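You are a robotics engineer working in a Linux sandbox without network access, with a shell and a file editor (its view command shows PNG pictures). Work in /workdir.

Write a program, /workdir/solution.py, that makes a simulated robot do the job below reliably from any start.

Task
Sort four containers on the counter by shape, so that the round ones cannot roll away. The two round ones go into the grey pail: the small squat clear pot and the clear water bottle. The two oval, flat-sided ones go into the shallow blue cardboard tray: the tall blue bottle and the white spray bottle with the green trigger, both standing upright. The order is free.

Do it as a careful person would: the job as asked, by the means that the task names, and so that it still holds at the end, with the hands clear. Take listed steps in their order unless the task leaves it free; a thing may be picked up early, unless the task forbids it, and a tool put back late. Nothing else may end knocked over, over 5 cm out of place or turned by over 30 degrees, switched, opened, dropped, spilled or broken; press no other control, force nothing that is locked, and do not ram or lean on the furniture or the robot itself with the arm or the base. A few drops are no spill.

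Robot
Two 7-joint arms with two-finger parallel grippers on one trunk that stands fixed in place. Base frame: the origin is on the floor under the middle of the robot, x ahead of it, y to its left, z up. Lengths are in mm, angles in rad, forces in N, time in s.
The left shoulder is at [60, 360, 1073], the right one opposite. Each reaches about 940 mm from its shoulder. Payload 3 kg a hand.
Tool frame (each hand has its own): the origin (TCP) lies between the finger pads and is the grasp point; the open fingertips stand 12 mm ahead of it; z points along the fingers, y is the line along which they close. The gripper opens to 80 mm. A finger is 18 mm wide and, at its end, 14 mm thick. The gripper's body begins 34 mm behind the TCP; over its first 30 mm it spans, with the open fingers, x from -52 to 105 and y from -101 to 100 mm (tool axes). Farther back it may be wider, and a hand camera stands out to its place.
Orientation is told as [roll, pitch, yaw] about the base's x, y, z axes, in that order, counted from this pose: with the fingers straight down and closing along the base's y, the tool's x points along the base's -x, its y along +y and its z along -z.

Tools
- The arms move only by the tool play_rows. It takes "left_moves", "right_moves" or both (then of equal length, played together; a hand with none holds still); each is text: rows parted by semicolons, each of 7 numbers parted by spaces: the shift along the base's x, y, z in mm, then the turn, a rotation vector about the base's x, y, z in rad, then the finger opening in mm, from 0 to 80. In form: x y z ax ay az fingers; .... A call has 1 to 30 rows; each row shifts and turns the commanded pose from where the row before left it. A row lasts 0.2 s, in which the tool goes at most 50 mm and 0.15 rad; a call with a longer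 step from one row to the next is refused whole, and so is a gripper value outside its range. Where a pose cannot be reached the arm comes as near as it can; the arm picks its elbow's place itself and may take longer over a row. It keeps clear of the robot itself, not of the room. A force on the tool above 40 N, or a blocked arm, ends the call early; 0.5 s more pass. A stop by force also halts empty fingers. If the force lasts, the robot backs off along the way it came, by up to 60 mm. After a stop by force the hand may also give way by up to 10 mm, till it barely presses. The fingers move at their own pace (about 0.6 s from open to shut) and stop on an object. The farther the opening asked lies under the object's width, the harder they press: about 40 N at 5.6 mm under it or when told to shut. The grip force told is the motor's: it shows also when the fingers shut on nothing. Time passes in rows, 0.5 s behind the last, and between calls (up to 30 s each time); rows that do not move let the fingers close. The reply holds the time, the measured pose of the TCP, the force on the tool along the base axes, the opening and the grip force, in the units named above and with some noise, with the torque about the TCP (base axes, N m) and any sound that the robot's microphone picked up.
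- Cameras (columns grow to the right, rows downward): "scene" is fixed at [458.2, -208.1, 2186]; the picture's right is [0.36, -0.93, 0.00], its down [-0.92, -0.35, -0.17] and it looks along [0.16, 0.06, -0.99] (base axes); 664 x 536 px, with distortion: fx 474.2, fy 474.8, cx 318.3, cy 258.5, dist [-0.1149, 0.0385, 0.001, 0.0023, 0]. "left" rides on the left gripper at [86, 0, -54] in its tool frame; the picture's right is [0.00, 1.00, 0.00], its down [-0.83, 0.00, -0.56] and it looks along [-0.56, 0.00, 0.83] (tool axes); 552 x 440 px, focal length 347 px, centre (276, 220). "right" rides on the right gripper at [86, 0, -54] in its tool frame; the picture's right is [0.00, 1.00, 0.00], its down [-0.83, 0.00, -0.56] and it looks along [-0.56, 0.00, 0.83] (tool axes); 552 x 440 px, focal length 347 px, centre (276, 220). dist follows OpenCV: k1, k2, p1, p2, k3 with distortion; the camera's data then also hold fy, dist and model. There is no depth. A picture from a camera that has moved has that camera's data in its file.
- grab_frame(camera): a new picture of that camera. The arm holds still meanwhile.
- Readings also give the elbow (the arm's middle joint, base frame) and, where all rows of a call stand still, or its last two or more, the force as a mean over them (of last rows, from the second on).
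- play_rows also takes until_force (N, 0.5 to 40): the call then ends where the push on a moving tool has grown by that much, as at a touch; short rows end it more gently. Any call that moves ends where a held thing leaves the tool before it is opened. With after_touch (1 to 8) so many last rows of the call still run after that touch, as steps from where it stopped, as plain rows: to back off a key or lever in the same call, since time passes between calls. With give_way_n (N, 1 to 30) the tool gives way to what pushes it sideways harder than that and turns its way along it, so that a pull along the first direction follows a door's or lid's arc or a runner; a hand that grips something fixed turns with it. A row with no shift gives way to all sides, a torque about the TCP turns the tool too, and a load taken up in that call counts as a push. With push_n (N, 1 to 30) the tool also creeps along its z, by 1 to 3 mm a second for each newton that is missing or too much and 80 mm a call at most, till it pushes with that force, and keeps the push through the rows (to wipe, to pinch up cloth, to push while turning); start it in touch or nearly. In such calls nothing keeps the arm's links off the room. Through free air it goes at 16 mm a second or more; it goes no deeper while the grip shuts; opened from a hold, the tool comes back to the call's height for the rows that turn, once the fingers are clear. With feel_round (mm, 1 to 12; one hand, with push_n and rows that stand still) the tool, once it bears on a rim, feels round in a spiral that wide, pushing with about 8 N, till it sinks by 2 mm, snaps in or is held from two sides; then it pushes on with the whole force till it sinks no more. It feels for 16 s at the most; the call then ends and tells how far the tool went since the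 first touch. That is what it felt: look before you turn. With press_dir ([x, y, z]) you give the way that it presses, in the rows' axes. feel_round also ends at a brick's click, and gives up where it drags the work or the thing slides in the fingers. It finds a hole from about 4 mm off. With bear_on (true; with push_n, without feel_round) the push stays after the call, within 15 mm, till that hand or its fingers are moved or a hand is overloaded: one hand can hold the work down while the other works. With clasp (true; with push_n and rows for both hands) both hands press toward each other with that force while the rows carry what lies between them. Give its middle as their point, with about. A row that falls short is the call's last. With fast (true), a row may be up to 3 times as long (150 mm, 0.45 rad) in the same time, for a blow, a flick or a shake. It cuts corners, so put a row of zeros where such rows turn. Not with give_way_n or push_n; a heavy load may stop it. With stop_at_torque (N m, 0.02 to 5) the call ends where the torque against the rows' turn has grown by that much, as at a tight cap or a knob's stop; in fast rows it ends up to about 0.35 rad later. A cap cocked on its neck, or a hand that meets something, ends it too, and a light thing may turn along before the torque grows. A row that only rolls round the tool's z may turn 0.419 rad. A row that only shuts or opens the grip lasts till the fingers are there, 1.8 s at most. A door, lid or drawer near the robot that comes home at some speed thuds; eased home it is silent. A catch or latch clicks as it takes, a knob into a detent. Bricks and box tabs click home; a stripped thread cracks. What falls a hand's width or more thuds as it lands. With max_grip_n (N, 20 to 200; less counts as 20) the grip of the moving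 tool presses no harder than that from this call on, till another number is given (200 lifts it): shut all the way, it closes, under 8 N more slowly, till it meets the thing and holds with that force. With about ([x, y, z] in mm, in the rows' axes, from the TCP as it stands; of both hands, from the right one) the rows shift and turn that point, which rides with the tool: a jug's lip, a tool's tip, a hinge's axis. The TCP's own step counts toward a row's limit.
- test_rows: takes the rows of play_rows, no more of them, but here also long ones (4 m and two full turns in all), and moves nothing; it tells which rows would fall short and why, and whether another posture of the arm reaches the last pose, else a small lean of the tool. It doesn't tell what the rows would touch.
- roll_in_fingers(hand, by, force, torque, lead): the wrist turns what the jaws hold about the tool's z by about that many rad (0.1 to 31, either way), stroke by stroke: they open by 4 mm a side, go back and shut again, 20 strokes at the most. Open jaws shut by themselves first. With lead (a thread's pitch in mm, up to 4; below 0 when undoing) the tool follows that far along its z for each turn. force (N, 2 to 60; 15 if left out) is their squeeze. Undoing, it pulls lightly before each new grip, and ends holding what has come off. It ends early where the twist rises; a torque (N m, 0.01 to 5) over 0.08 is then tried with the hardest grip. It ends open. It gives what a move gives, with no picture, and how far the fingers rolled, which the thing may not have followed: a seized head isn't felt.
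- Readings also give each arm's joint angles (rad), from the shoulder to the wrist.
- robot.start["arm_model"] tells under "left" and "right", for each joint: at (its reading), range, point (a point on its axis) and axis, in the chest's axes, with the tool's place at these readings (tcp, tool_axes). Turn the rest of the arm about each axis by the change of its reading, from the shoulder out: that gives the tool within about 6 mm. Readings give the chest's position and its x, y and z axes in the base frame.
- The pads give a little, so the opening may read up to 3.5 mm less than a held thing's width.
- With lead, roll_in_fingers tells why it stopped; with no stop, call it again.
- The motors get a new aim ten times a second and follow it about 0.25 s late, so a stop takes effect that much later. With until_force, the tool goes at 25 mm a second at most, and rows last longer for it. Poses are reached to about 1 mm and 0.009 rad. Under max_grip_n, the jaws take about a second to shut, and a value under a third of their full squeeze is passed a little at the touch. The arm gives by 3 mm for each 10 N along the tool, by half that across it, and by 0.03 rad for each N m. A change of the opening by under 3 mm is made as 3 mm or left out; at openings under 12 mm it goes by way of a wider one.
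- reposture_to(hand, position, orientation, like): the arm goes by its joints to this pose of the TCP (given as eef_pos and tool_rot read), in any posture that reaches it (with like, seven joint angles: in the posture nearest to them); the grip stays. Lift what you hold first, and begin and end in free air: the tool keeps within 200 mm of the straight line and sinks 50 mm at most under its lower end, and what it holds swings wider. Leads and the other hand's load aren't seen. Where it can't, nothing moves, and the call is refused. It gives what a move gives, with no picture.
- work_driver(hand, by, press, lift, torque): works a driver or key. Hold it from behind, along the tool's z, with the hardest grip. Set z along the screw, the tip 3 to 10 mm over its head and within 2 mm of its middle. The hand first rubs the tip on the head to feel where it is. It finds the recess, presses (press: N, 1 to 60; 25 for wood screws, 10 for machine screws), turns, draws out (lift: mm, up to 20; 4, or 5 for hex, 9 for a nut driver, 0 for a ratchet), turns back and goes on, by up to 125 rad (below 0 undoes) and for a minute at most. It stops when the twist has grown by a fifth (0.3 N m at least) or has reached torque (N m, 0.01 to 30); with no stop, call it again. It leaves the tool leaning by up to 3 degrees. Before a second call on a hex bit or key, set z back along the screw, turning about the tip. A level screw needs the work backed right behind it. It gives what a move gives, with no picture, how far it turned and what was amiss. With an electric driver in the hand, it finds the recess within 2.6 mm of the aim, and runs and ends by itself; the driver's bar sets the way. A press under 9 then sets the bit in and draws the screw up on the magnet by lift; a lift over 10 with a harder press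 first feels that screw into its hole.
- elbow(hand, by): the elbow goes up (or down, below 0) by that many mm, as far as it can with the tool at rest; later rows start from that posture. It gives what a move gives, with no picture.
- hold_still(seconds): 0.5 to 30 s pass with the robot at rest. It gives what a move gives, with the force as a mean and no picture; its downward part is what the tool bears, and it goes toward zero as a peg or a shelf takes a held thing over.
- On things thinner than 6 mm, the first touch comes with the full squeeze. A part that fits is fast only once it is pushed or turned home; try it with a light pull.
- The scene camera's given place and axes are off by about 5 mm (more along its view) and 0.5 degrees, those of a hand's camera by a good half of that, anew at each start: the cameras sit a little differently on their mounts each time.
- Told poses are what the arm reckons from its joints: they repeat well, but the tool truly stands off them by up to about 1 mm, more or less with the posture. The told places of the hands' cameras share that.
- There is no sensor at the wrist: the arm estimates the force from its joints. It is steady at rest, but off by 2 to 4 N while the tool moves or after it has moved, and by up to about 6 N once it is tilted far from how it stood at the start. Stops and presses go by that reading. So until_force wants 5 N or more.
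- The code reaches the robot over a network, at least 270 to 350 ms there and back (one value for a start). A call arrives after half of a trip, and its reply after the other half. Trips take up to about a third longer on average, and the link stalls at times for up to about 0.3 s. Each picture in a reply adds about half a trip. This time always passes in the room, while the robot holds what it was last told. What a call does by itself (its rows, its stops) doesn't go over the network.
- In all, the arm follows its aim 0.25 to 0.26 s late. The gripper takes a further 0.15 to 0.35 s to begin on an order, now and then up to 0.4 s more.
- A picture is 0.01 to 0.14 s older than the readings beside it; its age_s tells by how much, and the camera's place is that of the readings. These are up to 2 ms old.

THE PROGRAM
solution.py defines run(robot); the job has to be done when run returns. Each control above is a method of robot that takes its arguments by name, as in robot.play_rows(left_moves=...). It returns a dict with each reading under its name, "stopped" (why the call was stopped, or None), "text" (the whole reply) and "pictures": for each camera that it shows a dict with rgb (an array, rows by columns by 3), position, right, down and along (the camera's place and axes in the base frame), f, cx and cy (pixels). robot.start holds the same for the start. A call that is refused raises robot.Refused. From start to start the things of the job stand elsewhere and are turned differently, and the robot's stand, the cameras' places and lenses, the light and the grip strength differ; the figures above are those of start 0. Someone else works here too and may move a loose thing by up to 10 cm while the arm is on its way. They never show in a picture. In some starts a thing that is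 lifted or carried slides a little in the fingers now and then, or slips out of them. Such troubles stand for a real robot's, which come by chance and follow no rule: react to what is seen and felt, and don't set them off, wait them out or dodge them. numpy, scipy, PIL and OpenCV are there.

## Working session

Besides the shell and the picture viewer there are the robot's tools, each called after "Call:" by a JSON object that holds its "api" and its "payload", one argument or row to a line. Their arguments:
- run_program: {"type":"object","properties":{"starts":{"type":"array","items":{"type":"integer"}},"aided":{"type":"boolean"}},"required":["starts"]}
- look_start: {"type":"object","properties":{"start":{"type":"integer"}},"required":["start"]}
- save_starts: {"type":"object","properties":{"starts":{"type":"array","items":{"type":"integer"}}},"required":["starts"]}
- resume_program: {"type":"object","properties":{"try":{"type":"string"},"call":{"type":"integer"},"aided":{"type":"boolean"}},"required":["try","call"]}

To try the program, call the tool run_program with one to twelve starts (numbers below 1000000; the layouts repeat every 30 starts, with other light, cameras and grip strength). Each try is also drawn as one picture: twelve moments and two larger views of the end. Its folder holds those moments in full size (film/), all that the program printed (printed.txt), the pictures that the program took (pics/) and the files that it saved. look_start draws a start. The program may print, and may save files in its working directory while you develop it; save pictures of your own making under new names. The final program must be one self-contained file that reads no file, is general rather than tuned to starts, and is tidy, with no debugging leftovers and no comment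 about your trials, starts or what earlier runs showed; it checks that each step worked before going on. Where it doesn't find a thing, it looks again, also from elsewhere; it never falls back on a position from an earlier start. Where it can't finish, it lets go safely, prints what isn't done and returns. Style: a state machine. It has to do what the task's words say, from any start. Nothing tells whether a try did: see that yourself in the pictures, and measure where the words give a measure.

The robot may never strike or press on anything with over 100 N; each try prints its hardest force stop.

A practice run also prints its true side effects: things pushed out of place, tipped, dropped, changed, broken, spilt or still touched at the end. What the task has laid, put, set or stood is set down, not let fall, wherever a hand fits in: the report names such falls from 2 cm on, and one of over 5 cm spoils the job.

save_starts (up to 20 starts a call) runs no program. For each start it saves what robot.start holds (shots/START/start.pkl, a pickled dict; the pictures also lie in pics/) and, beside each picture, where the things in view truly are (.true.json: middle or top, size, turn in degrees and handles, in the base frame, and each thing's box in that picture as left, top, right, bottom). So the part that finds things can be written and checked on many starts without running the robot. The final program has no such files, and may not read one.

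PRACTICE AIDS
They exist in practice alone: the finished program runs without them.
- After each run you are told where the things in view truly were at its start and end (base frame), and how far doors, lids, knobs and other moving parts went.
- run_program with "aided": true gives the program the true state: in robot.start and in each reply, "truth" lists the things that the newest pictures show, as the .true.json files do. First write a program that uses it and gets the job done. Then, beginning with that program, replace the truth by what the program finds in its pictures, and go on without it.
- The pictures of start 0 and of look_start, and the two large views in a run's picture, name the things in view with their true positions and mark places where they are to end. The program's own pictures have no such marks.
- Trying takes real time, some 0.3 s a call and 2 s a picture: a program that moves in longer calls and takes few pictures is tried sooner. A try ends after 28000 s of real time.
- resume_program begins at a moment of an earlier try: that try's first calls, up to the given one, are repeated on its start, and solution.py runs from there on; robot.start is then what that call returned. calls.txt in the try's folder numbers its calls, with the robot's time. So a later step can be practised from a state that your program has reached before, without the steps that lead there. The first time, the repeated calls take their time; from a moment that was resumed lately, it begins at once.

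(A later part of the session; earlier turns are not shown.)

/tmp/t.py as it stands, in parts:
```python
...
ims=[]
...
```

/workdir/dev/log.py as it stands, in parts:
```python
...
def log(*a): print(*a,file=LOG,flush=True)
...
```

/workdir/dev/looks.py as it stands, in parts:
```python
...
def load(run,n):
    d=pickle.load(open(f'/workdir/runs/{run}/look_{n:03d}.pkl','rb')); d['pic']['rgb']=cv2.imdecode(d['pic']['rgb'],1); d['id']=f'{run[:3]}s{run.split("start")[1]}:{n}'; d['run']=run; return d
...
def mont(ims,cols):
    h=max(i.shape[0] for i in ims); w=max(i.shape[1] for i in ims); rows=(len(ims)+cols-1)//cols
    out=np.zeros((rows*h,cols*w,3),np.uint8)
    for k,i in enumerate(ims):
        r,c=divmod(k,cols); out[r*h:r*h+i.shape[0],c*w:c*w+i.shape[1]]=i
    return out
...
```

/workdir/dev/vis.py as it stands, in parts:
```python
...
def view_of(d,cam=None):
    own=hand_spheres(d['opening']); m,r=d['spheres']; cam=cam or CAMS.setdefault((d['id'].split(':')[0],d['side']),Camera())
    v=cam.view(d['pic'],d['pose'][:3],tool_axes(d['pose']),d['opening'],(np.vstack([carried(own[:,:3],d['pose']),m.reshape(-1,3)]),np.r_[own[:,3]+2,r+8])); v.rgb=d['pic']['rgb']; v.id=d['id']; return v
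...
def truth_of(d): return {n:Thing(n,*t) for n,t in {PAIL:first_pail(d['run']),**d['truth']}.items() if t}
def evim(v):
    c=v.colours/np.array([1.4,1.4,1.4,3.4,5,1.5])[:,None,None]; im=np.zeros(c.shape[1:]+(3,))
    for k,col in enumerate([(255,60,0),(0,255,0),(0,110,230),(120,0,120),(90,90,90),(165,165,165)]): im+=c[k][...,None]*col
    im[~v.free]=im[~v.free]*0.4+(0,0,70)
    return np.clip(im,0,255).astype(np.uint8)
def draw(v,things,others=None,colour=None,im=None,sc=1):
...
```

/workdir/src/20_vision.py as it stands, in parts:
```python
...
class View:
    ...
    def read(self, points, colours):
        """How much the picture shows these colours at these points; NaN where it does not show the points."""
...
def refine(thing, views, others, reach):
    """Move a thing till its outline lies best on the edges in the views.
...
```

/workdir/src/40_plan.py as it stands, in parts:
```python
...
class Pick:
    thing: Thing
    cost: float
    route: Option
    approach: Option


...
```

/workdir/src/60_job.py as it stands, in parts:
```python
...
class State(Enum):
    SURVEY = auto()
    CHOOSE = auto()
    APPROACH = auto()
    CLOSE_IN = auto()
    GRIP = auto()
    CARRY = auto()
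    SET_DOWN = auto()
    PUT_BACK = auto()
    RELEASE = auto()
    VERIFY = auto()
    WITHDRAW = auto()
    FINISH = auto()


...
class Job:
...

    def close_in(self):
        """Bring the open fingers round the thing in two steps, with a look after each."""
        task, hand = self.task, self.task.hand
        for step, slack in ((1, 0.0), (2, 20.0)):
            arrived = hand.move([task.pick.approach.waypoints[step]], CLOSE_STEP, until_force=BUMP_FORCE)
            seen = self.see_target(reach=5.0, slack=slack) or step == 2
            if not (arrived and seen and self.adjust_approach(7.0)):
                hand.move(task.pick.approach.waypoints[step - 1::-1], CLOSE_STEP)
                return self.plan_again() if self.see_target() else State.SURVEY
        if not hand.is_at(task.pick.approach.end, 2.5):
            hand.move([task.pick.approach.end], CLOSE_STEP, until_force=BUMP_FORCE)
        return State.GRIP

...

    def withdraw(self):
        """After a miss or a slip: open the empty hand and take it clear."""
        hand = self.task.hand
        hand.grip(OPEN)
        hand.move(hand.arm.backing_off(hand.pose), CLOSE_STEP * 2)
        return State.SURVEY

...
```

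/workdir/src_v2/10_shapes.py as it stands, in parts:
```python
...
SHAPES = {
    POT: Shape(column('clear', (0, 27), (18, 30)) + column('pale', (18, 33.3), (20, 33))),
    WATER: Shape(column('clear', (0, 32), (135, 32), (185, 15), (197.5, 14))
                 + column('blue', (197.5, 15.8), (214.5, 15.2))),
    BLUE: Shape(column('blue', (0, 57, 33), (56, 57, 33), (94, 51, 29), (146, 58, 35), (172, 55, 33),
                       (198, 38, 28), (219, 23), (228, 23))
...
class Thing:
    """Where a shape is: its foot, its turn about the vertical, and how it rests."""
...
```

Call:
{"api": "run_program", "payload": {
  "starts": [32,35,36,37,38,39,40,41,42,43,44,45],
  "aided": true
}}

```text
start 32: the program ran to its end; ended at 247 s after 121 calls; force stops 0; side effects: none; picture: runs/020_start32/film.png
truly, at the start (base frame, mm): spray bottle middle [929.0, -276.0, 1050.0], turned -160.0 degrees; painting set box top [655.0, -600.0, 918.0], turned -169.0 degrees; fabric softener middle [541.0, -334.0, 1046.0], turned -87.0 degrees; touch-up pot middle [668.0, 49.0, 925.0], turned -11.0 degrees; pail grey top [571.0, 297.0, 919.0], turned 141.0 degrees; water bottle middle [550.0, 12.0, 1021.0], turned -153.0 degrees; lid middle [541.0, -334.0, 1163.0], turned -87.0 degrees; lid middle [550.0, 12.0, 1125.0], turned -153.0 degrees
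truly, at the end (base frame, mm): spray bottle middle [534.0, -615.0, 1087.0], turned -163.0 degrees; painting set box top [655.0, -600.0, 918.0], turned -169.0 degrees; fabric softener middle [732.0, -576.0, 1083.0], turned -80.0 degrees; touch-up pot middle [561.0, 270.0, 929.0], turned -5.0 degrees; water bottle middle [585.0, 330.0, 1025.0], turned -153.0 degrees; lid middle [585.0, 330.0, 1129.0], turned -153.0 degrees; spray bottle trigger middle [570.0, -604.0, 1177.0], turned to -0.0 degrees (shut 0.0, open 20.0); lid middle [732.0, -576.0, 1200.0], turned -80.0 degrees; paint pail middle [572.0, 299.0, 998.0], turned 141.0 degrees
truly, parts that move: spray bottle trigger turns from 0 (shut) to 20 (open) degrees: -0 at the start, -0 to -0 on the way, -0 at the end; peninsula top drawer slides from 0 (shut) to 400 (open) mm: 0 at the start, 0 to 0 on the way, 0 at the end; wall anchor case lid turns from 0 (shut) to 120 (open) degrees: -0 at the start, -0 to -0 on the way, -0 at the end
Done: the pot and the water bottle are in the pail, the two oval bottles stand in the tray.
 | blR12 acgydrv | spR33 acgydrv | clL88 acgydrv | waL16 acgydrv []
{'cl': ([-11.0, -29.0, 14.0], 0), 'wa': ([13.0, 31.0, 110.0], 0)}

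start 35: the program ran to its end; ended at 251 s after 128 calls; force stops 0; side effects: none; picture: runs/020_start35/film.png
truly, at the start (base frame, mm): spray bottle middle [823.0, -436.0, 1050.0], turned -171.0 degrees; painting set box top [705.0, -650.0, 918.0], turned -169.0 degrees; fabric softener middle [582.0, -340.0, 1046.0], turned 85.0 degrees; touch-up pot middle [571.0, 85.0, 925.0], turned 148.0 degrees; pail grey top [728.0, 130.0, 919.0], turned 99.0 degrees; water bottle middle [613.0, -36.0, 1021.0], turned 66.0 degrees; lid middle [582.0, -340.0, 1163.0], turned 85.0 degrees; lid middle [613.0, -36.0, 1125.0], turned 66.0 degrees; paint pail middle [728.0, 130.0, 998.0], turned 99.0 degrees
truly, at the end (base frame, mm): spray bottle middle [784.0, -639.0, 1087.0], turned 179.0 degrees; painting set box top [705.0, -650.0, 918.0], turned -169.0 degrees; fabric softener middle [579.0, -669.0, 1083.0], turned 89.0 degrees; touch-up pot middle [750.0, 103.0, 929.0], turned 144.0 degrees; pail grey top [728.0, 128.0, 919.0], turned 98.0 degrees; water bottle middle [707.0, 153.0, 1025.0], turned 70.0 degrees; lid middle [579.0, -669.0, 1200.0], turned 89.0 degrees; lid middle [707.0, 153.0, 1129.0], turned 70.0 degrees
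truly, parts that move: spray bottle trigger turns from 0 (shut) to 20 (open) degrees: -0 at the start, -0 to -0 on the way, -0 at the end; dishwasher rinse button slides from 0 (shut) to 3 (open) mm: -0 at the start, -0 to -0 on the way, -0 at the end; dishwasher start button slides from 0 (shut) to 3 (open) mm: -0 at the start, -0 to -0 on the way, -0 at the end; dishwasher cancel button slides from 0 (shut) to 3 (open) mm: -0 at the start, -0 to -0 on the way, -0 at the end; peninsula top drawer slides from 0 (shut) to 400 (open) mm: 0 at the start, 0 to 0 on the way, 0 at the end
Done: the pot and the water bottle are in the pail, the two oval bottles stand in the tray.
 | spR24 acgydrv | blR2 acgyydrv | clL37 acgydrv | waL19 acgydrv []
{'cl': ([22.0, -25.0, 14.0], 0), 'wa': ([-21.0, 25.0, 110.0], 0)}

start 36: the program ran to its end; ended at 252 s after 124 calls; force stops 0; side effects: none; picture: runs/020_start36/film.png
truly, at the start (base frame, mm): spray bottle middle [788.0, -355.0, 1050.0], turned -94.0 degrees; painting set box top [705.0, -600.0, 918.0], turned -169.0 degrees; fabric softener middle [664.0, -364.0, 1046.0], turned 163.0 degrees; touch-up pot middle [562.0, -91.0, 925.0], turned 103.0 degrees; water bottle middle [870.0, 37.0, 1021.0], turned -154.0 degrees; lid middle [664.0, -364.0, 1163.0], turned 163.0 degrees; spray bottle trigger middle [791.0, -318.0, 1140.0], turned to -0.0 degrees (shut 0.0, open 20.0); paint pail middle [709.0, 167.0, 998.0], turned -98.0 degrees; lid middle [870.0, 37.0, 1125.0], turned -154.0 degrees
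truly, at the end (base frame, mm): spray bottle middle [580.0, -617.0, 1087.0], turned -102.0 degrees; painting set box top [705.0, -600.0, 918.0], turned -169.0 degrees; fabric softener middle [782.0, -578.0, 1083.0], turned 159.0 degrees; touch-up pot middle [730.0, 146.0, 929.0], turned 99.0 degrees; water bottle middle [676.0, 182.0, 1025.0], turned -164.0 degrees; spray bottle trigger middle [587.0, -581.0, 1177.0], turned to -0.0 degrees (shut 0.0, open 20.0); lid middle [676.0, 182.0, 1129.0], turned -164.0 degrees; lid middle [782.0, -578.0, 1200.0], turned 159.0 degrees
truly, parts that move: spray bottle trigger turns from 0 (shut) to 20 (open) degrees: -0 at the start, -0 to -0 on the way, -0 at the end; dishwasher rinse button slides from 0 (shut) to 3 (open) mm: -0 at the start, -0 to -0 on the way, -0 at the end; dishwasher start button slides from 0 (shut) to 3 (open) mm: -0 at the start, -0 to -0 on the way, -0 at the end; dishwasher cancel button slides from 0 (shut) to 3 (open) mm: -0 at the start, -0 to -0 on the way, -0 at the end; peninsula top drawer slides from 0 (shut) to 400 (open) mm: 0 at the start, 0 to 0 on the way, 0 at the end
Done: the pot and the water bottle are in the pail, the two oval bottles stand in the tray.
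 | blR23 acgydrv | spR42 acgydrv | clL14 acgydrv | waL41 acgydrv []
{'cl': ([23.0, -21.0, 14.0], 0), 'wa': ([-31.0, 15.0, 110.0], 0)}

start 37: the program ran to its end; ended at 262 s after 127 calls; force stops 0; side effects: none; picture: runs/020_start37/film.png
truly, at the start (base frame, mm): spray bottle middle [895.0, -220.0, 1050.0], turned 155.0 degrees; painting set box top [555.0, -550.0, 918.0], turned -169.0 degrees; fabric softener middle [691.0, -278.0, 1046.0], turned -3.0 degrees; touch-up pot middle [479.0, 1.0, 925.0], turned 70.0 degrees; pail grey top [499.0, 315.0, 919.0], turned 129.0 degrees; water bottle middle [782.0, 86.0, 1021.0], turned 31.0 degrees; lid middle [691.0, -278.0, 1163.0], turned -3.0 degrees; lid middle [782.0, 86.0, 1125.0], turned 31.0 degrees; cardboard insert middle [555.0, -550.0, 935.0], turned -169.0 degrees; painting set box middle [555.0, -550.0, 949.0], turned -169.0 degrees; paint pail middle [499.0, 315.0, 998.0], turned 129.0 degrees; paint can lid middle [635.0, -122.0, 918.0], turned -90.0 degrees
truly, at the end (base frame, mm): spray bottle middle [460.0, -562.0, 1087.0], turned -177.0 degrees; painting set box top [555.0, -550.0, 918.0], turned -169.0 degrees; fabric softener middle [651.0, -526.0, 1083.0], turned 1.0 degrees; touch-up pot middle [523.0, 310.0, 950.0], turned 75.0 degrees; pail grey top [491.0, 315.0, 919.0], turned 127.0 degrees; water bottle middle [467.0, 321.0, 1025.0], turned 30.0 degrees; lid middle [467.0, 321.0, 1129.0], turned 30.0 degrees; spray bottle trigger middle [496.0, -560.0, 1177.0], turned to -0.0 degrees (shut 0.0, open 20.0); lid middle [651.0, -526.0, 1200.0], turned 1.0 degrees; paint pail middle [491.0, 315.0, 998.0], turned 127.0 degrees
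truly, parts that move: spray bottle trigger turns from 0 (shut) to 20 (open) degrees: -0 at the start, -0 to -0 on the way, -0 at the end
Done: the pot and the water bottle are in the pail, the two oval bottles stand in the tray.
 | blR6 acgydrv | spR50 acgydrv | clL14 acgydrv | waL20 acgydrv []
{'cl': ([32.0, -5.0, 35.0], 79), 'wa': ([-24.0, 6.0, 110.0], 0)}

start 38: the program ran to its end; ended at 253 s after 124 calls; force stops 0; side effects: none; picture: runs/020_start38/film.png
truly, at the start (base frame, mm): spray bottle middle [774.0, -361.0, 1050.0], turned 72.0 degrees; painting set box top [655.0, -600.0, 918.0], turned -169.0 degrees; fabric softener middle [634.0, -325.0, 1046.0], turned -81.0 degrees; touch-up pot middle [566.0, -165.0, 925.0], turned 180.0 degrees; water bottle middle [553.0, 37.0, 1021.0], turned 131.0 degrees; lid middle [553.0, 37.0, 1125.0], turned 131.0 degrees; lid middle [634.0, -325.0, 1163.0], turned -81.0 degrees; paint pail middle [617.0, 191.0, 998.0], turned 173.0 degrees; spray bottle trigger middle [763.0, -396.0, 1140.0], turned to -0.0 degrees (shut 0.0, open 20.0)
truly, at the end (base frame, mm): spray bottle middle [530.0, -625.0, 1086.0], turned 75.0 degrees; painting set box top [655.0, -600.0, 918.0], turned -169.0 degrees; fabric softener middle [725.0, -592.0, 1083.0], turned -76.0 degrees; touch-up pot middle [590.0, 193.0, 929.0], turned -180.0 degrees; water bottle middle [653.0, 189.0, 1025.0], turned 135.0 degrees; lid middle [725.0, -592.0, 1200.0], turned -76.0 degrees; lid middle [653.0, 189.0, 1129.0], turned 135.0 degrees
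truly, parts that move: spray bottle trigger turns from 0 (shut) to 20 (open) degrees: -0 at the start, -0 to -0 on the way, -0 at the end; dishwasher rinse button slides from 0 (shut) to 3 (open) mm: -0 at the start, -0 to -0 on the way, -0 at the end; dishwasher start button slides from 0 (shut) to 3 (open) mm: -0 at the start, -0 to -0 on the way, -0 at the end; dishwasher cancel button slides from 0 (shut) to 3 (open) mm: -0 at the start, -0 to -0 on the way, -0 at the end; peninsula top drawer slides from 0 (shut) to 400 (open) mm: 0 at the start, 0 to 0 on the way, 0 at the end
Done: the pot and the water bottle are in the pail, the two oval bottles stand in the tray.
 | blR12 acgydrv | spR14 acgydrv | clL13 acgydrv | waL16 acgydrv []
{'cl': ([-30.0, 2.0, 14.0], 0), 'wa': ([33.0, -2.0, 110.0], 0)}

start 39: the program ran to its end; ended at 277 s after 132 calls; force stops 0; side effects: none; picture: runs/020_start39/film.png
truly, at the start (base frame, mm): spray bottle middle [796.0, -360.0, 1050.0], turned 113.0 degrees; painting set box top [705.0, -600.0, 918.0], turned -169.0 degrees; fabric softener middle [583.0, -287.0, 1046.0], turned 28.0 degrees; touch-up pot middle [582.0, -55.0, 925.0], turned -129.0 degrees; water bottle middle [925.0, 40.0, 1021.0], turned 89.0 degrees; lid middle [583.0, -287.0, 1163.0], turned 28.0 degrees; spray bottle trigger middle [810.0, -394.0, 1140.0], turned to -0.0 degrees (shut 0.0, open 20.0)
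truly, at the end (base frame, mm): spray bottle middle [584.0, -628.0, 1087.0], turned 108.0 degrees; painting set box top [705.0, -600.0, 918.0], turned -169.0 degrees; fabric softener middle [787.0, -582.0, 1083.0], turned 15.0 degrees; touch-up pot middle [682.0, 359.0, 929.0], turned -129.0 degrees; water bottle middle [726.0, 312.0, 1025.0], turned 137.0 degrees; spray bottle trigger middle [595.0, -663.0, 1177.0], turned to -0.0 degrees (shut 0.0, open 20.0); lid middle [726.0, 312.0, 1129.0], turned 137.0 degrees; lid middle [787.0, -582.0, 1200.0], turned 15.0 degrees
truly, parts that move: spray bottle trigger turns from 0 (shut) to 20 (open) degrees: -0 at the start, -0 to -0 on the way, -0 at the end; dishwasher rinse button slides from 0 (shut) to 3 (open) mm: -0 at the start, -0 to -0 on the way, -0 at the end; dishwasher start button slides from 0 (shut) to 3 (open) mm: -0 at the start, -0 to -0 on the way, -0 at the end; peninsula top drawer slides from 0 (shut) to 400 (open) mm: 0 at the start, 0 to 0 on the way, 0 at the end; wall anchor case lid turns from 0 (shut) to 120 (open) degrees: -0 at the start, -0 to -0 on the way, -0 at the end
Done: the pot and the water bottle are in the pail, the two oval bottles stand in the tray.
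 | blR27 acgydrv | spR22 acgydrv | clL14 acacgydrv | waL106 acgydrv []
{'cl': ([-21.0, 22.0, 14.0], 0), 'wa': ([23.0, -25.0, 110.0], 0)}

start 40: the program ran to its end; ended at 285 s after 138 calls; force stops 0; side effects: none; picture: runs/020_start40/film.png
truly, at the start (base frame, mm): spray bottle middle [974.0, -208.0, 1050.0], turned 22.0 degrees; painting set box top [705.0, -550.0, 918.0], turned -169.0 degrees; fabric softener middle [603.0, -241.0, 1046.0], turned 131.0 degrees; touch-up pot middle [779.0, 64.0, 925.0], turned 84.0 degrees; pail grey top [641.0, 108.0, 919.0], turned 4.0 degrees; water bottle middle [918.0, 82.0, 1021.0], turned -146.0 degrees; lid middle [603.0, -241.0, 1163.0], turned 131.0 degrees
truly, at the end (base frame, mm): spray bottle middle [581.0, -566.0, 1087.0], turned -8.0 degrees; painting set box top [705.0, -550.0, 918.0], turned -169.0 degrees; fabric softener middle [781.0, -527.0, 1083.0], turned 132.0 degrees; touch-up pot middle [629.0, 74.0, 929.0], turned 95.0 degrees; water bottle middle [656.0, 132.0, 1025.0], turned 168.0 degrees; spray bottle trigger middle [544.0, -561.0, 1177.0], turned to -0.0 degrees (shut 0.0, open 20.0); lid middle [781.0, -527.0, 1200.0], turned 132.0 degrees; lid middle [656.0, 132.0, 1129.0], turned 168.0 degrees
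truly, parts that move: spray bottle trigger turns from 0 (shut) to 20 (open) degrees: -0 at the start, -0 to -0 on the way, -0 at the end; peninsula top drawer slides from 0 (shut) to 400 (open) mm: 0 at the start, 0 to 0 on the way, 0 at the end
Done: the pot and the water bottle are in the pail, the two oval bottles stand in the tray.
 | blR21 acgydrv | spR176 acgydrv | clR212 ac | clR92 acgydrv | waL50 acgydrv []
{'cl': ([-9.0, -32.0, 14.0], 0), 'wa': ([18.0, 26.0, 110.0], 0)}

start 41: the program ran to its end; ended at 261 s after 126 calls; force stops 0; side effects: none; picture: runs/020_start41/film.png
truly, at the start (base frame, mm): spray bottle middle [770.0, -311.0, 1050.0], turned -97.0 degrees; painting set box top [705.0, -550.0, 918.0], turned -169.0 degrees; fabric softener middle [592.0, -142.0, 1046.0], turned -81.0 degrees; touch-up pot middle [604.0, 39.0, 925.0], turned -56.0 degrees; water bottle middle [856.0, 92.0, 1021.0], turned 174.0 degrees; lid middle [592.0, -142.0, 1163.0], turned -81.0 degrees; spray bottle trigger middle [775.0, -274.0, 1140.0], turned to -0.0 degrees (shut 0.0, open 20.0)
truly, at the end (base frame, mm): spray bottle middle [581.0, -569.0, 1087.0], turned -98.0 degrees; painting set box top [705.0, -550.0, 918.0], turned -169.0 degrees; fabric softener middle [780.0, -531.0, 1083.0], turned -104.0 degrees; touch-up pot middle [695.0, 245.0, 929.0], turned -49.0 degrees; water bottle middle [652.0, 197.0, 1025.0], turned 174.0 degrees; spray bottle trigger middle [586.0, -533.0, 1177.0], turned to -0.0 degrees (shut 0.0, open 20.0); lid middle [652.0, 197.0, 1129.0], turned 174.0 degrees; lid middle [780.0, -531.0, 1200.0], turned -104.0 degrees
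truly, parts that move: spray bottle trigger turns from 0 (shut) to 20 (open) degrees: -0 at the start, -0 to -0 on the way, -0 at the end; dishwasher rinse button slides from 0 (shut) to 3 (open) mm: -0 at the start, -0 to -0 on the way, -0 at the end; peninsula top drawer slides from 0 (shut) to 400 (open) mm: 0 at the start, 0 to 0 on the way, 0 at the end
Done: the pot and the water bottle are in the pail, the two oval bottles stand in the tray.
 | blR23 acgydrv | spR10 acgydrv | clL20 acgydrv | waL28 acgydrv []
{'cl': ([25.0, 21.0, 14.0], 0), 'wa': ([-18.0, -27.0, 110.0], 0)}

start 42: the program ran to its end; ended at 334 s after 167 calls; force stops 0; side effects: none; picture: runs/020_start42/film.png
truly, at the start (base frame, mm): spray bottle middle [785.0, -194.0, 1050.0], turned -55.0 degrees; painting set box top [555.0, -550.0, 918.0], turned -169.0 degrees; fabric softener middle [428.0, -174.0, 1046.0], turned 118.0 degrees; touch-up pot middle [636.0, 130.0, 925.0], turned 108.0 degrees; water bottle middle [622.0, 9.0, 1021.0], turned 10.0 degrees; lid middle [428.0, -174.0, 1163.0], turned 118.0 degrees; lid middle [622.0, 9.0, 1125.0], turned 10.0 degrees; paint pail middle [608.0, 279.0, 998.0], turned -173.0 degrees; spray bottle trigger middle [763.0, -164.0, 1140.0], turned to -0.0 degrees (shut 0.0, open 20.0)
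truly, at the end (base frame, mm): spray bottle middle [433.0, -573.0, 1087.0], turned -57.0 degrees; painting set box top [555.0, -550.0, 918.0], turned -169.0 degrees; fabric softener middle [659.0, -530.0, 1083.0], turned 118.0 degrees; touch-up pot middle [612.0, 314.0, 937.0], turned 104.0 degrees; water bottle middle [597.0, 250.0, 1025.0], turned 4.0 degrees; spray bottle trigger middle [413.0, -542.0, 1177.0], turned to -0.0 degrees (shut 0.0, open 20.0); lid middle [659.0, -530.0, 1200.0], turned 118.0 degrees; lid middle [597.0, 250.0, 1129.0], turned 4.0 degrees
truly, parts that move: spray bottle trigger turns from 0 (shut) to 20 (open) degrees: -0 at the start, -0 to -0 on the way, -0 at the end; wall anchor case lid turns from 0 (shut) to 120 (open) degrees: -0 at the start, -0 to -0 on the way, -0 at the end
Done: the pot and the water bottle are in the pail, the two oval bottles stand in the tray.
 | blR6 acgPrv | blR6 acgydrv | spR27 acgydrv | waR148 acgydrv | clL88 acgydrv | waL16 acgydrv []
{'cl': ([4.0, 36.0, 22.0], 17), 'wa': ([-11.0, -28.0, 110.0], 0)}

start 43: the program ran to its end; ended at 250 s after 126 calls; force stops 0; side effects: none; picture: runs/020_start43/film.png
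truly, at the start (base frame, mm): spray bottle middle [888.0, -264.0, 1050.0], turned 96.0 degrees; painting set box top [655.0, -600.0, 918.0], turned -169.0 degrees; fabric softener middle [567.0, -281.0, 1046.0], turned 177.0 degrees; touch-up pot middle [520.0, -75.0, 925.0], turned -56.0 degrees; pail grey top [679.0, 233.0, 919.0], turned 77.0 degrees; water bottle middle [789.0, 13.0, 1021.0], turned 26.0 degrees; lid middle [567.0, -281.0, 1163.0], turned 177.0 degrees; lid middle [789.0, 13.0, 1125.0], turned 26.0 degrees; paint pail middle [679.0, 233.0, 998.0], turned 77.0 degrees
truly, at the end (base frame, mm): spray bottle middle [537.0, -624.0, 1087.0], turned 122.0 degrees; painting set box top [655.0, -600.0, 918.0], turned -169.0 degrees; fabric softener middle [732.0, -579.0, 1083.0], turned 178.0 degrees; touch-up pot middle [696.0, 210.0, 929.0], turned -48.0 degrees; pail grey top [676.0, 235.0, 919.0], turned 76.0 degrees; water bottle middle [657.0, 263.0, 1025.0], turned 26.0 degrees; spray bottle trigger middle [556.0, -655.0, 1177.0], turned to -0.0 degrees (shut 0.0, open 20.0); lid middle [657.0, 263.0, 1129.0], turned 26.0 degrees; lid middle [732.0, -579.0, 1200.0], turned 178.0 degrees
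truly, parts that move: spray bottle trigger turns from 0 (shut) to 20 (open) degrees: -0 at the start, -0 to -0 on the way, -0 at the end; dishwasher rinse button slides from 0 (shut) to 3 (open) mm: -0 at the start, -0 to -0 on the way, -0 at the end; dishwasher start button slides from 0 (shut) to 3 (open) mm: -0 at the start, -0 to -0 on the way, -0 at the end; peninsula top drawer slides from 0 (shut) to 400 (open) mm: 0 at the start, 0 to 0 on the way, 0 at the end
Done: the pot and the water bottle are in the pail, the two oval bottles stand in the tray.
 | blR10 acgydrv | spR131 acgydrv | clL13 acgydrv | waL24 acgydrv []
{'cl': ([20.0, -25.0, 14.0], 0), 'wa': ([-19.0, 28.0, 110.0], 0)}

start 44: the program ran to its end; ended at 256 s after 123 calls; force stops 0; side effects: none; picture: runs/020_start44/film.png
truly, at the start (base frame, mm): spray bottle middle [766.0, -339.0, 1050.0], turned 73.0 degrees; painting set box top [705.0, -600.0, 918.0], turned -169.0 degrees; fabric softener middle [606.0, -365.0, 1046.0], turned 15.0 degrees; touch-up pot middle [587.0, -13.0, 925.0], turned 145.0 degrees; water bottle middle [728.0, 5.0, 1021.0], turned 53.0 degrees; lid middle [606.0, -365.0, 1163.0], turned 15.0 degrees; lid middle [728.0, 5.0, 1125.0], turned 53.0 degrees; paint pail middle [677.0, 180.0, 998.0], turned 126.0 degrees; spray bottle trigger middle [756.0, -375.0, 1140.0], turned to -0.0 degrees (shut 0.0, open 20.0)
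truly, at the end (base frame, mm): spray bottle middle [582.0, -622.0, 1087.0], turned 78.0 degrees; painting set box top [705.0, -600.0, 918.0], turned -169.0 degrees; fabric softener middle [788.0, -578.0, 1083.0], turned 13.0 degrees; water bottle middle [663.0, 173.0, 1045.0], turned 50.0 degrees; lid middle [663.0, 172.0, 1148.0], turned 50.0 degrees; lid middle [788.0, -578.0, 1200.0], turned 13.0 degrees
truly, parts that move: spray bottle trigger turns from 0 (shut) to 20 (open) degrees: -0 at the start, -0 to -0 on the way, -0 at the end; dishwasher rinse button slides from 0 (shut) to 3 (open) mm: -0 at the start, -0 to -0 on the way, -0 at the end; peninsula top drawer slides from 0 (shut) to 400 (open) mm: 0 at the start, 0 to 0 on the way, 0 at the end
Done: the pot and the water bottle are in the pail, the two oval bottles stand in the tray.
 | blR24 acgydrv | spR9 acgydrv | clL18 acgydrv | waL6 acgydrv []
{'cl': ([-17.0, -7.0, 14.0], 0), 'wa': ([-14.0, -7.0, 130.0], 0)}

start 45: the program ran to its end; ended at 264 s after 129 calls; force stops 0; side effects: none; picture: runs/020_start45/film.png
truly, at the start (base frame, mm): spray bottle middle [948.0, -198.0, 1050.0], turned 27.0 degrees; painting set box top [655.0, -600.0, 918.0], turned -169.0 degrees; fabric softener middle [646.0, -352.0, 1046.0], turned -132.0 degrees; touch-up pot middle [583.0, -54.0, 925.0], turned -9.0 degrees; water bottle middle [684.0, 3.0, 1021.0], turned -59.0 degrees; lid middle [646.0, -352.0, 1163.0], turned -132.0 degrees; lid middle [684.0, 3.0, 1125.0], turned -59.0 degrees; paint pail middle [583.0, 163.0, 998.0], turned 107.0 degrees
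truly, at the end (base frame, mm): spray bottle middle [524.0, -619.0, 1087.0], turned 31.0 degrees; painting set box top [655.0, -600.0, 918.0], turned -169.0 degrees; fabric softener middle [722.0, -580.0, 1083.0], turned -140.0 degrees; water bottle middle [577.0, 194.0, 1025.0], turned -62.0 degrees; spray bottle trigger middle [493.0, -638.0, 1177.0], turned to -0.0 degrees (shut 0.0, open 20.0); lid middle [577.0, 194.0, 1129.0], turned -62.0 degrees; lid middle [722.0, -580.0, 1200.0], turned -140.0 degrees
truly, parts that move: spray bottle trigger turns from 0 (shut) to 20 (open) degrees: -0 at the start, -0 to -0 on the way, -0 at the end; dishwasher rinse button slides from 0 (shut) to 3 (open) mm: -0 at the start, -0 to -0 on the way, -0 at the end; peninsula top drawer slides from 0 (shut) to 400 (open) mm: 0 at the start, 0 to 0 on the way, 0 at the end; dishwasher start button slides from 0 (shut) to 3 (open) mm: -0 at the start, -0 to -0 on the way, -0 at the end; dishwasher cancel button slides from 0 (shut) to 3 (open) mm: -0 at the start, -0 to -0 on the way, -0 at the end; dishwasher door turns from 0 (shut) to 88 (open) degrees: -0 at the start, -0 to -0 on the way, -0 at the end
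Done: the pot and the water bottle are in the pail, the two oval bottles stand in the tray.
 | blR12 acgydrv | spR109 acgydrv | clL40 acacgydrv | waL16 acgydrv []
{'cl': ([2.0, -32.0, 14.0], 0), 'wa': ([-6.0, 33.0, 110.0], 0)}
```

```bash
cd /workdir; cat > dev/stats.py <<'E'
"""python3 dev/stats.py 020 [021..]: per run errors at key states, and true movements while not held"""
import sys,glob,re
for pre in sys.argv[1:]:
  for r in sorted(glob.glob(f'/workdir/runs/{pre}_start*'),key=lambda r:int(r.split('start')[1])):
    out=r.split('/')[-1][4:]+':'; st=nm=''; looks=0; first=True; cpu=0
    for l in open(r+'/log.txt'):
        if not l.startswith(' '): st=l.split()[0]; nm=l.split()[1][:2] if len(l.split())>1 else ''; looks=0; goal=l.split()[-1][:2]
        elif ' look ' in l: looks+=1
        elif 'truth' in l and st in('approach','close_in','survey','choose','verify','withdraw'):
            m=re.findall(r'-?\d+\.',l.split('yaw')[0]); a=list(map(float,m)); d=sum((a[i]-a[i+3])**2 for i in range(3))**.5
            if d>12: out+=f' <{st[:3]} {l.split()[1][:2]} moved {d:.0f} t{l.split()[-1]}>'
        elif l.startswith('  ->'):
            cpu+=float(l.split()[3]); e=dict(re.findall(r' (tr|pa|bl|sp|wa|cl) (\d+(?:/-?\d+)?)',l)); n=lambda k:int(e.get(k,'0').split('/')[0])
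            if st=='survey':
                bad={k:v for k,v in e.items() if n(k)>(14 if k=='tr' else 7)}
                if bad or looks>(4 if first else 2): out+=f' S{looks}{bad or ""}'
                first=False
            elif st=='close_in': out+=f' {nm}{e.get(nm)}'+('' if 'GRIP' in l else '!')
            elif st=='carry': out+=f' w{e.get(goal,"?")}'+('' if 'SET_DOWN' in l else '!')
            elif st=='verify' and n(nm)>6: out+=f' v{e.get(nm)}x{looks}'
        if 'left the tool' in l: out+=f' <SLIP {st}>'
    print(out.replace("'",''),f'cpu{cpu:.0f}')
E
python3 dev/stats.py 019 020
```

```text
start0: bl1/2 w10/-2 sp1/-0 w8/-0! sp3/-0 w15/1 cl1 w1 wa0 w5 cpu46
start1: S6 sp2/-0 w7/-1 bl1/5 w5/-0 cl1 w7 v26x1 S2{cl: 26} wa0 w2 S2{cl: 10} cpu50
start3: bl3/3 w8/0 sp2/-0 w6/-0 <clo cl moved 56 t0> cl1! cl1 w8 S2{pa: 8} wa1 w7 cpu54
start4: bl3/6 w5/1 sp2/2 <SLIP carry> w5/1! <wit sp moved 19 t1> sp0/-0 w6/-0 cl1 w7 v16x1 S2{cl: 16} wa1 w2 S2{cl: 22} cpu48
start32: bl2/-1 w10/-1 sp1/-0 w8/-1 cl1 w2 wa1 w1 cpu41
start35: sp7/-2 w4/-1 bl0/4 w9/-0! w9/-0 cl0 w8 wa0 w1 cpu40
start36: bl0/-4 w7/-1 sp1/0 w7/-0 cl1 w7 wa1 w3 cpu53
start37: bl1/-1 w6/0 sp1/1 w6/0 cl1 w7 wa1 w1 S2{pa: 9, cl: 10} cpu40
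start38: bl2/-3 w9/-0 sp2/-0 w6/-0 cl1 w0 wa0 w3 cpu40
start39: bl1/5 w6/2 sp1/0 w5/0 <clo cl moved 79 t0> cl1! cl1 w1 wa2 w6 cpu50
start40: bl1/-4 w7/0 sp0/0 w7/-0 <clo cl moved 95 t0> cl92! cl7 w11 v25x2 S2{cl: 25} wa2 w2 S2{cl: 35} cpu48
start41: bl0/3 w5/0 sp1/-1 w6/-1 cl1 w6 wa1 w3 cpu42
start42: bl1/-2 bl2/-2 w5/-1 sp2/1 w4/-0 wa1 w2 cl2 w6 wa1 w2 cpu60
start43: bl1/-1 w6/-0 sp1/1 w6/-0 cl0 w7 wa1 w1 S2{pa: 8} cpu39
start44: bl0/4 w8/-0 sp2/-0 w7/-0 cl1 w0 wa1 w0 cpu40
start45: bl1/5 w13/-0 sp3/-1 w10/0 <clo cl moved 97 t0> cl1! cl1 w6 wa1 w1 cpu47
```

```bash
cd /workdir; grep -A9 "^carry clear" runs/020_start35/log.txt runs/020_start40/log.txt runs/020_start43/log.txt | grep look; for s in 35 40 43 36; do sed -n '/^carry clear/,/->/p' runs/020_start$s/log.txt | grep -v truth | tail -6 | cut -c1-120; done; sed -n '/^approach clear/,/^grip clear/p' runs/020_start40/log.txt | cut -c1-140
```

```text
runs/020_start35/log.txt-   86 look 34 left
runs/020_start35/log.txt-   87 look 35 right
runs/020_start40/log.txt-   92 look 37 left
runs/020_start40/log.txt-   93 look 38 right
runs/020_start43/log.txt-   82 look 32 left
runs/020_start43/log.txt-   83 look 33 right
carry clear pot pail
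   82 t165 left [570.2, 84.4, 1027.1] F [0.5, 0.2, -0.2] o 64.2 18.7  
carry clear pot pail
   88 t195 right [826.6, 5.6, 978.9] F [1.5, -1.6, 0.0] o 64.3 16.8  
carry clear pot pail
   78 t164 left [600.0, 24.6, 972.2] F [-1.0, -0.8, 1.3] o 64.6 18.3  
carry clear pot pail
   78 t168 left [641.7, -40.7, 972.1] F [-3.1, 0.3, 1.1] o 64.4 18.6  
approach clear pot pail
   71 t154 right [784.5, 19.6, 1015.8] F [-1.4, -1.3, -0.6] o 80.0 0.0  
   72 look 29 right
  -> CLOSE_IN cpu 0.2  tr 7/-0 pa 2 bl 1/-5 sp 1/-0 wa 2 cl 2
close_in clear pot pail
   73 t158 right [783.3, 45.7, 962.8] F [-1.4, -0.9, 0.8] o 80.0 0.0  
      truth clear pot [779.  64. 915.] -> [837. -11. 915.] yaw 90 tilt 0
   74 look 30 right
   75 t162 right [785.0, 17.5, 1015.6] F [0.1, 0.6, -0.6] o 80.0 0.1  
   76 look 31 right
  -> SURVEY cpu 0.3  tr 7/-0 pa 2 bl 1/-5 sp 1/-0 wa 2 cl 92
survey clear pot pail
   77 t169 right [430.9, -398.9, 1379.6] F [0.5, -0.2, 0.5] o 80.0 0.0  
   78 look 32 left
   79 look 33 right
  -> CHOOSE cpu 1.2  tr 7/-0 pa 2 bl 1/-5 sp 1/-0 wa 2 cl 3
choose clear pot pail
  -> APPROACH cpu 4.7  tr 7/-0 pa 2 bl 1/-5 sp 1/-0 wa 2 cl 3
  grasp [ 8.3819e+02 -8.7900e+00  9.3700e+02  1.3500e+00  6.1000e-01]
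approach clear pot pail
   80 t182 right [829.6, -44.0, 1025.5] F [0.7, -0.3, -0.4] o 80.0 0.0  
   81 look 34 right
  -> CLOSE_IN cpu 0.1  tr 7/-0 pa 2 bl 1/-5 sp 1/-0 wa 2 cl 2
close_in clear pot pail
   82 t185 right [831.9, -25.1, 968.7] F [0.5, -0.1, 1.0] o 80.0 0.1  
   83 look 35 right
   84 t188 right [836.6, -18.1, 937.5] F [-0.6, -0.6, 1.0] o 80.0 0.0  
   85 look 36 right
  -> GRIP cpu 0.4  tr 7/-0 pa 2 bl 1/-5 sp 1/-0 wa 2 cl 7
grip clear pot pail
```

```bash
cd /workdir; cat dev/looks.py; cat > dev/t_fit.py <<'E'
"""python3 dev/t_fit.py name reach run:looks ... : refine from the belief; draws truth (green/red) and fit (magenta)"""
exec(open('/workdir/dev/vis.py').read().split('if __name__')[0])
np.set_printoptions(precision=1,suppress=True,linewidth=200); ims=[]
name=[n for n in SHAPES if n[:2]==sys.argv[1]][0]; reach=float(sys.argv[2])
def warm(run,upto):
    for n in range(min(upto,8)): view_of(load(run,n))
for a in sys.argv[3:]:
    run,sel=a.split(':'); sel=list(map(int,sel.split(','))); warm(run,sel[0])
    D=[load(run,n) for n in sel]; V=[view_of(d) for d in D]; T=truth_of(D[-1]); B={n:Thing(n,*t) for n,t in D[0]['belief'].items()}
    oth=[t for n,t in T.items() if n!=name]
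    for vs in [V]+([[v] for v in V] if len(V)>1 else []):
        f=refine(B[name],vs,oth,(reach,reach,0,reach*B[name].directed)); print(a,[v.id[-2:] for v in vs],'err',f.thing.foot-T[name].foot,'match %.2f shown %.0f'%(f.match,f.shown))
        if vs is V: F=f
    for v in V:
        im=draw(v,[T[name]],list(T.values())); draw(v,[F.thing],list(T.values()),(255,0,255),im); ims.append(im)
        if os.environ.get('EV'): ims.append(evim(v))
cv2.imwrite('/workdir/view/m1.png',mont(ims,int(os.environ.get('COLS',3))))
E
python3 dev/t_fit.py pa 12 020_start35:34,35 020_start40:37,38 020_start43:32,33
```

```text
import pickle,glob,cv2,numpy as np,sys
def load(run,n):
    d=pickle.load(open(f'/workdir/runs/{run}/look_{n:03d}.pkl','rb')); d['pic']['rgb']=cv2.imdecode(d['pic']['rgb'],1); d['id']=f'{run[:3]}s{run.split("start")[1]}:{n}'; d['run']=run; return d
def count(run): return len(glob.glob(f'/workdir/runs/{run}/look_*.pkl'))
def mont(ims,cols):
    h=max(i.shape[0] for i in ims); w=max(i.shape[1] for i in ims); rows=(len(ims)+cols-1)//cols
    out=np.zeros((rows*h,cols*w,3),np.uint8)
    for k,i in enumerate(ims):
        r,c=divmod(k,cols); out[r*h:r*h+i.shape[0],c*w:c*w+i.shape[1]]=i
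    return out
def label(im,t): im=np.ascontiguousarray(im); cv2.putText(im,t,(4,14),0,0.45,(0,0,0),3); cv2.putText(im,t,(4,14),0,0.45,(0,255,255),1); return im
if __name__=='__main__':
    cols=int(sys.argv[1]); sc=float(sys.argv[2]); ims=[]
    for a in sys.argv[3:]:
        run,ns=a.split(':')
        for n in (range(count(run)) if ns=='all' else map(int,ns.split(','))):
            d=load(run,n); ims.append(label(cv2.resize(d['pic']['rgb'][:,:,::-1],None,fx=sc,fy=sc,interpolation=cv2.INTER_AREA),d['id']+' '+d['state']))
    cv2.imwrite('/workdir/view/m1.png',mont(ims,cols))
020_start35:34,35 ['34', '35'] err [-5.6 -6.5  0. ] match 0.54 shown 571
020_start35:34,35 ['34'] err [-7.2 -4.9  0. ] match 0.40 shown 341
020_start35:34,35 ['35'] err [ 0.1 -3.7  0. ] match 0.86 shown 226
020_start40:37,38 ['37', '38'] err [-4.9 -5.5  0. ] match 0.72 shown 827
020_start40:37,38 ['37'] err [-2.5  1.5  0. ] match 0.85 shown 318
020_start40:37,38 ['38'] err [ 4.7 -3.3  0. ] match 0.81 shown 628
020_start43:32,33 ['32', '33'] err [-2.4 -6.1  0. ] match 0.76 shown 612
020_start43:32,33 ['32'] err [-3.6 -5.7  0. ] match 0.62 shown 335
020_start43:32,33 ['33'] err [-2.  -8.2  0. ] match 0.91 shown 276
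```

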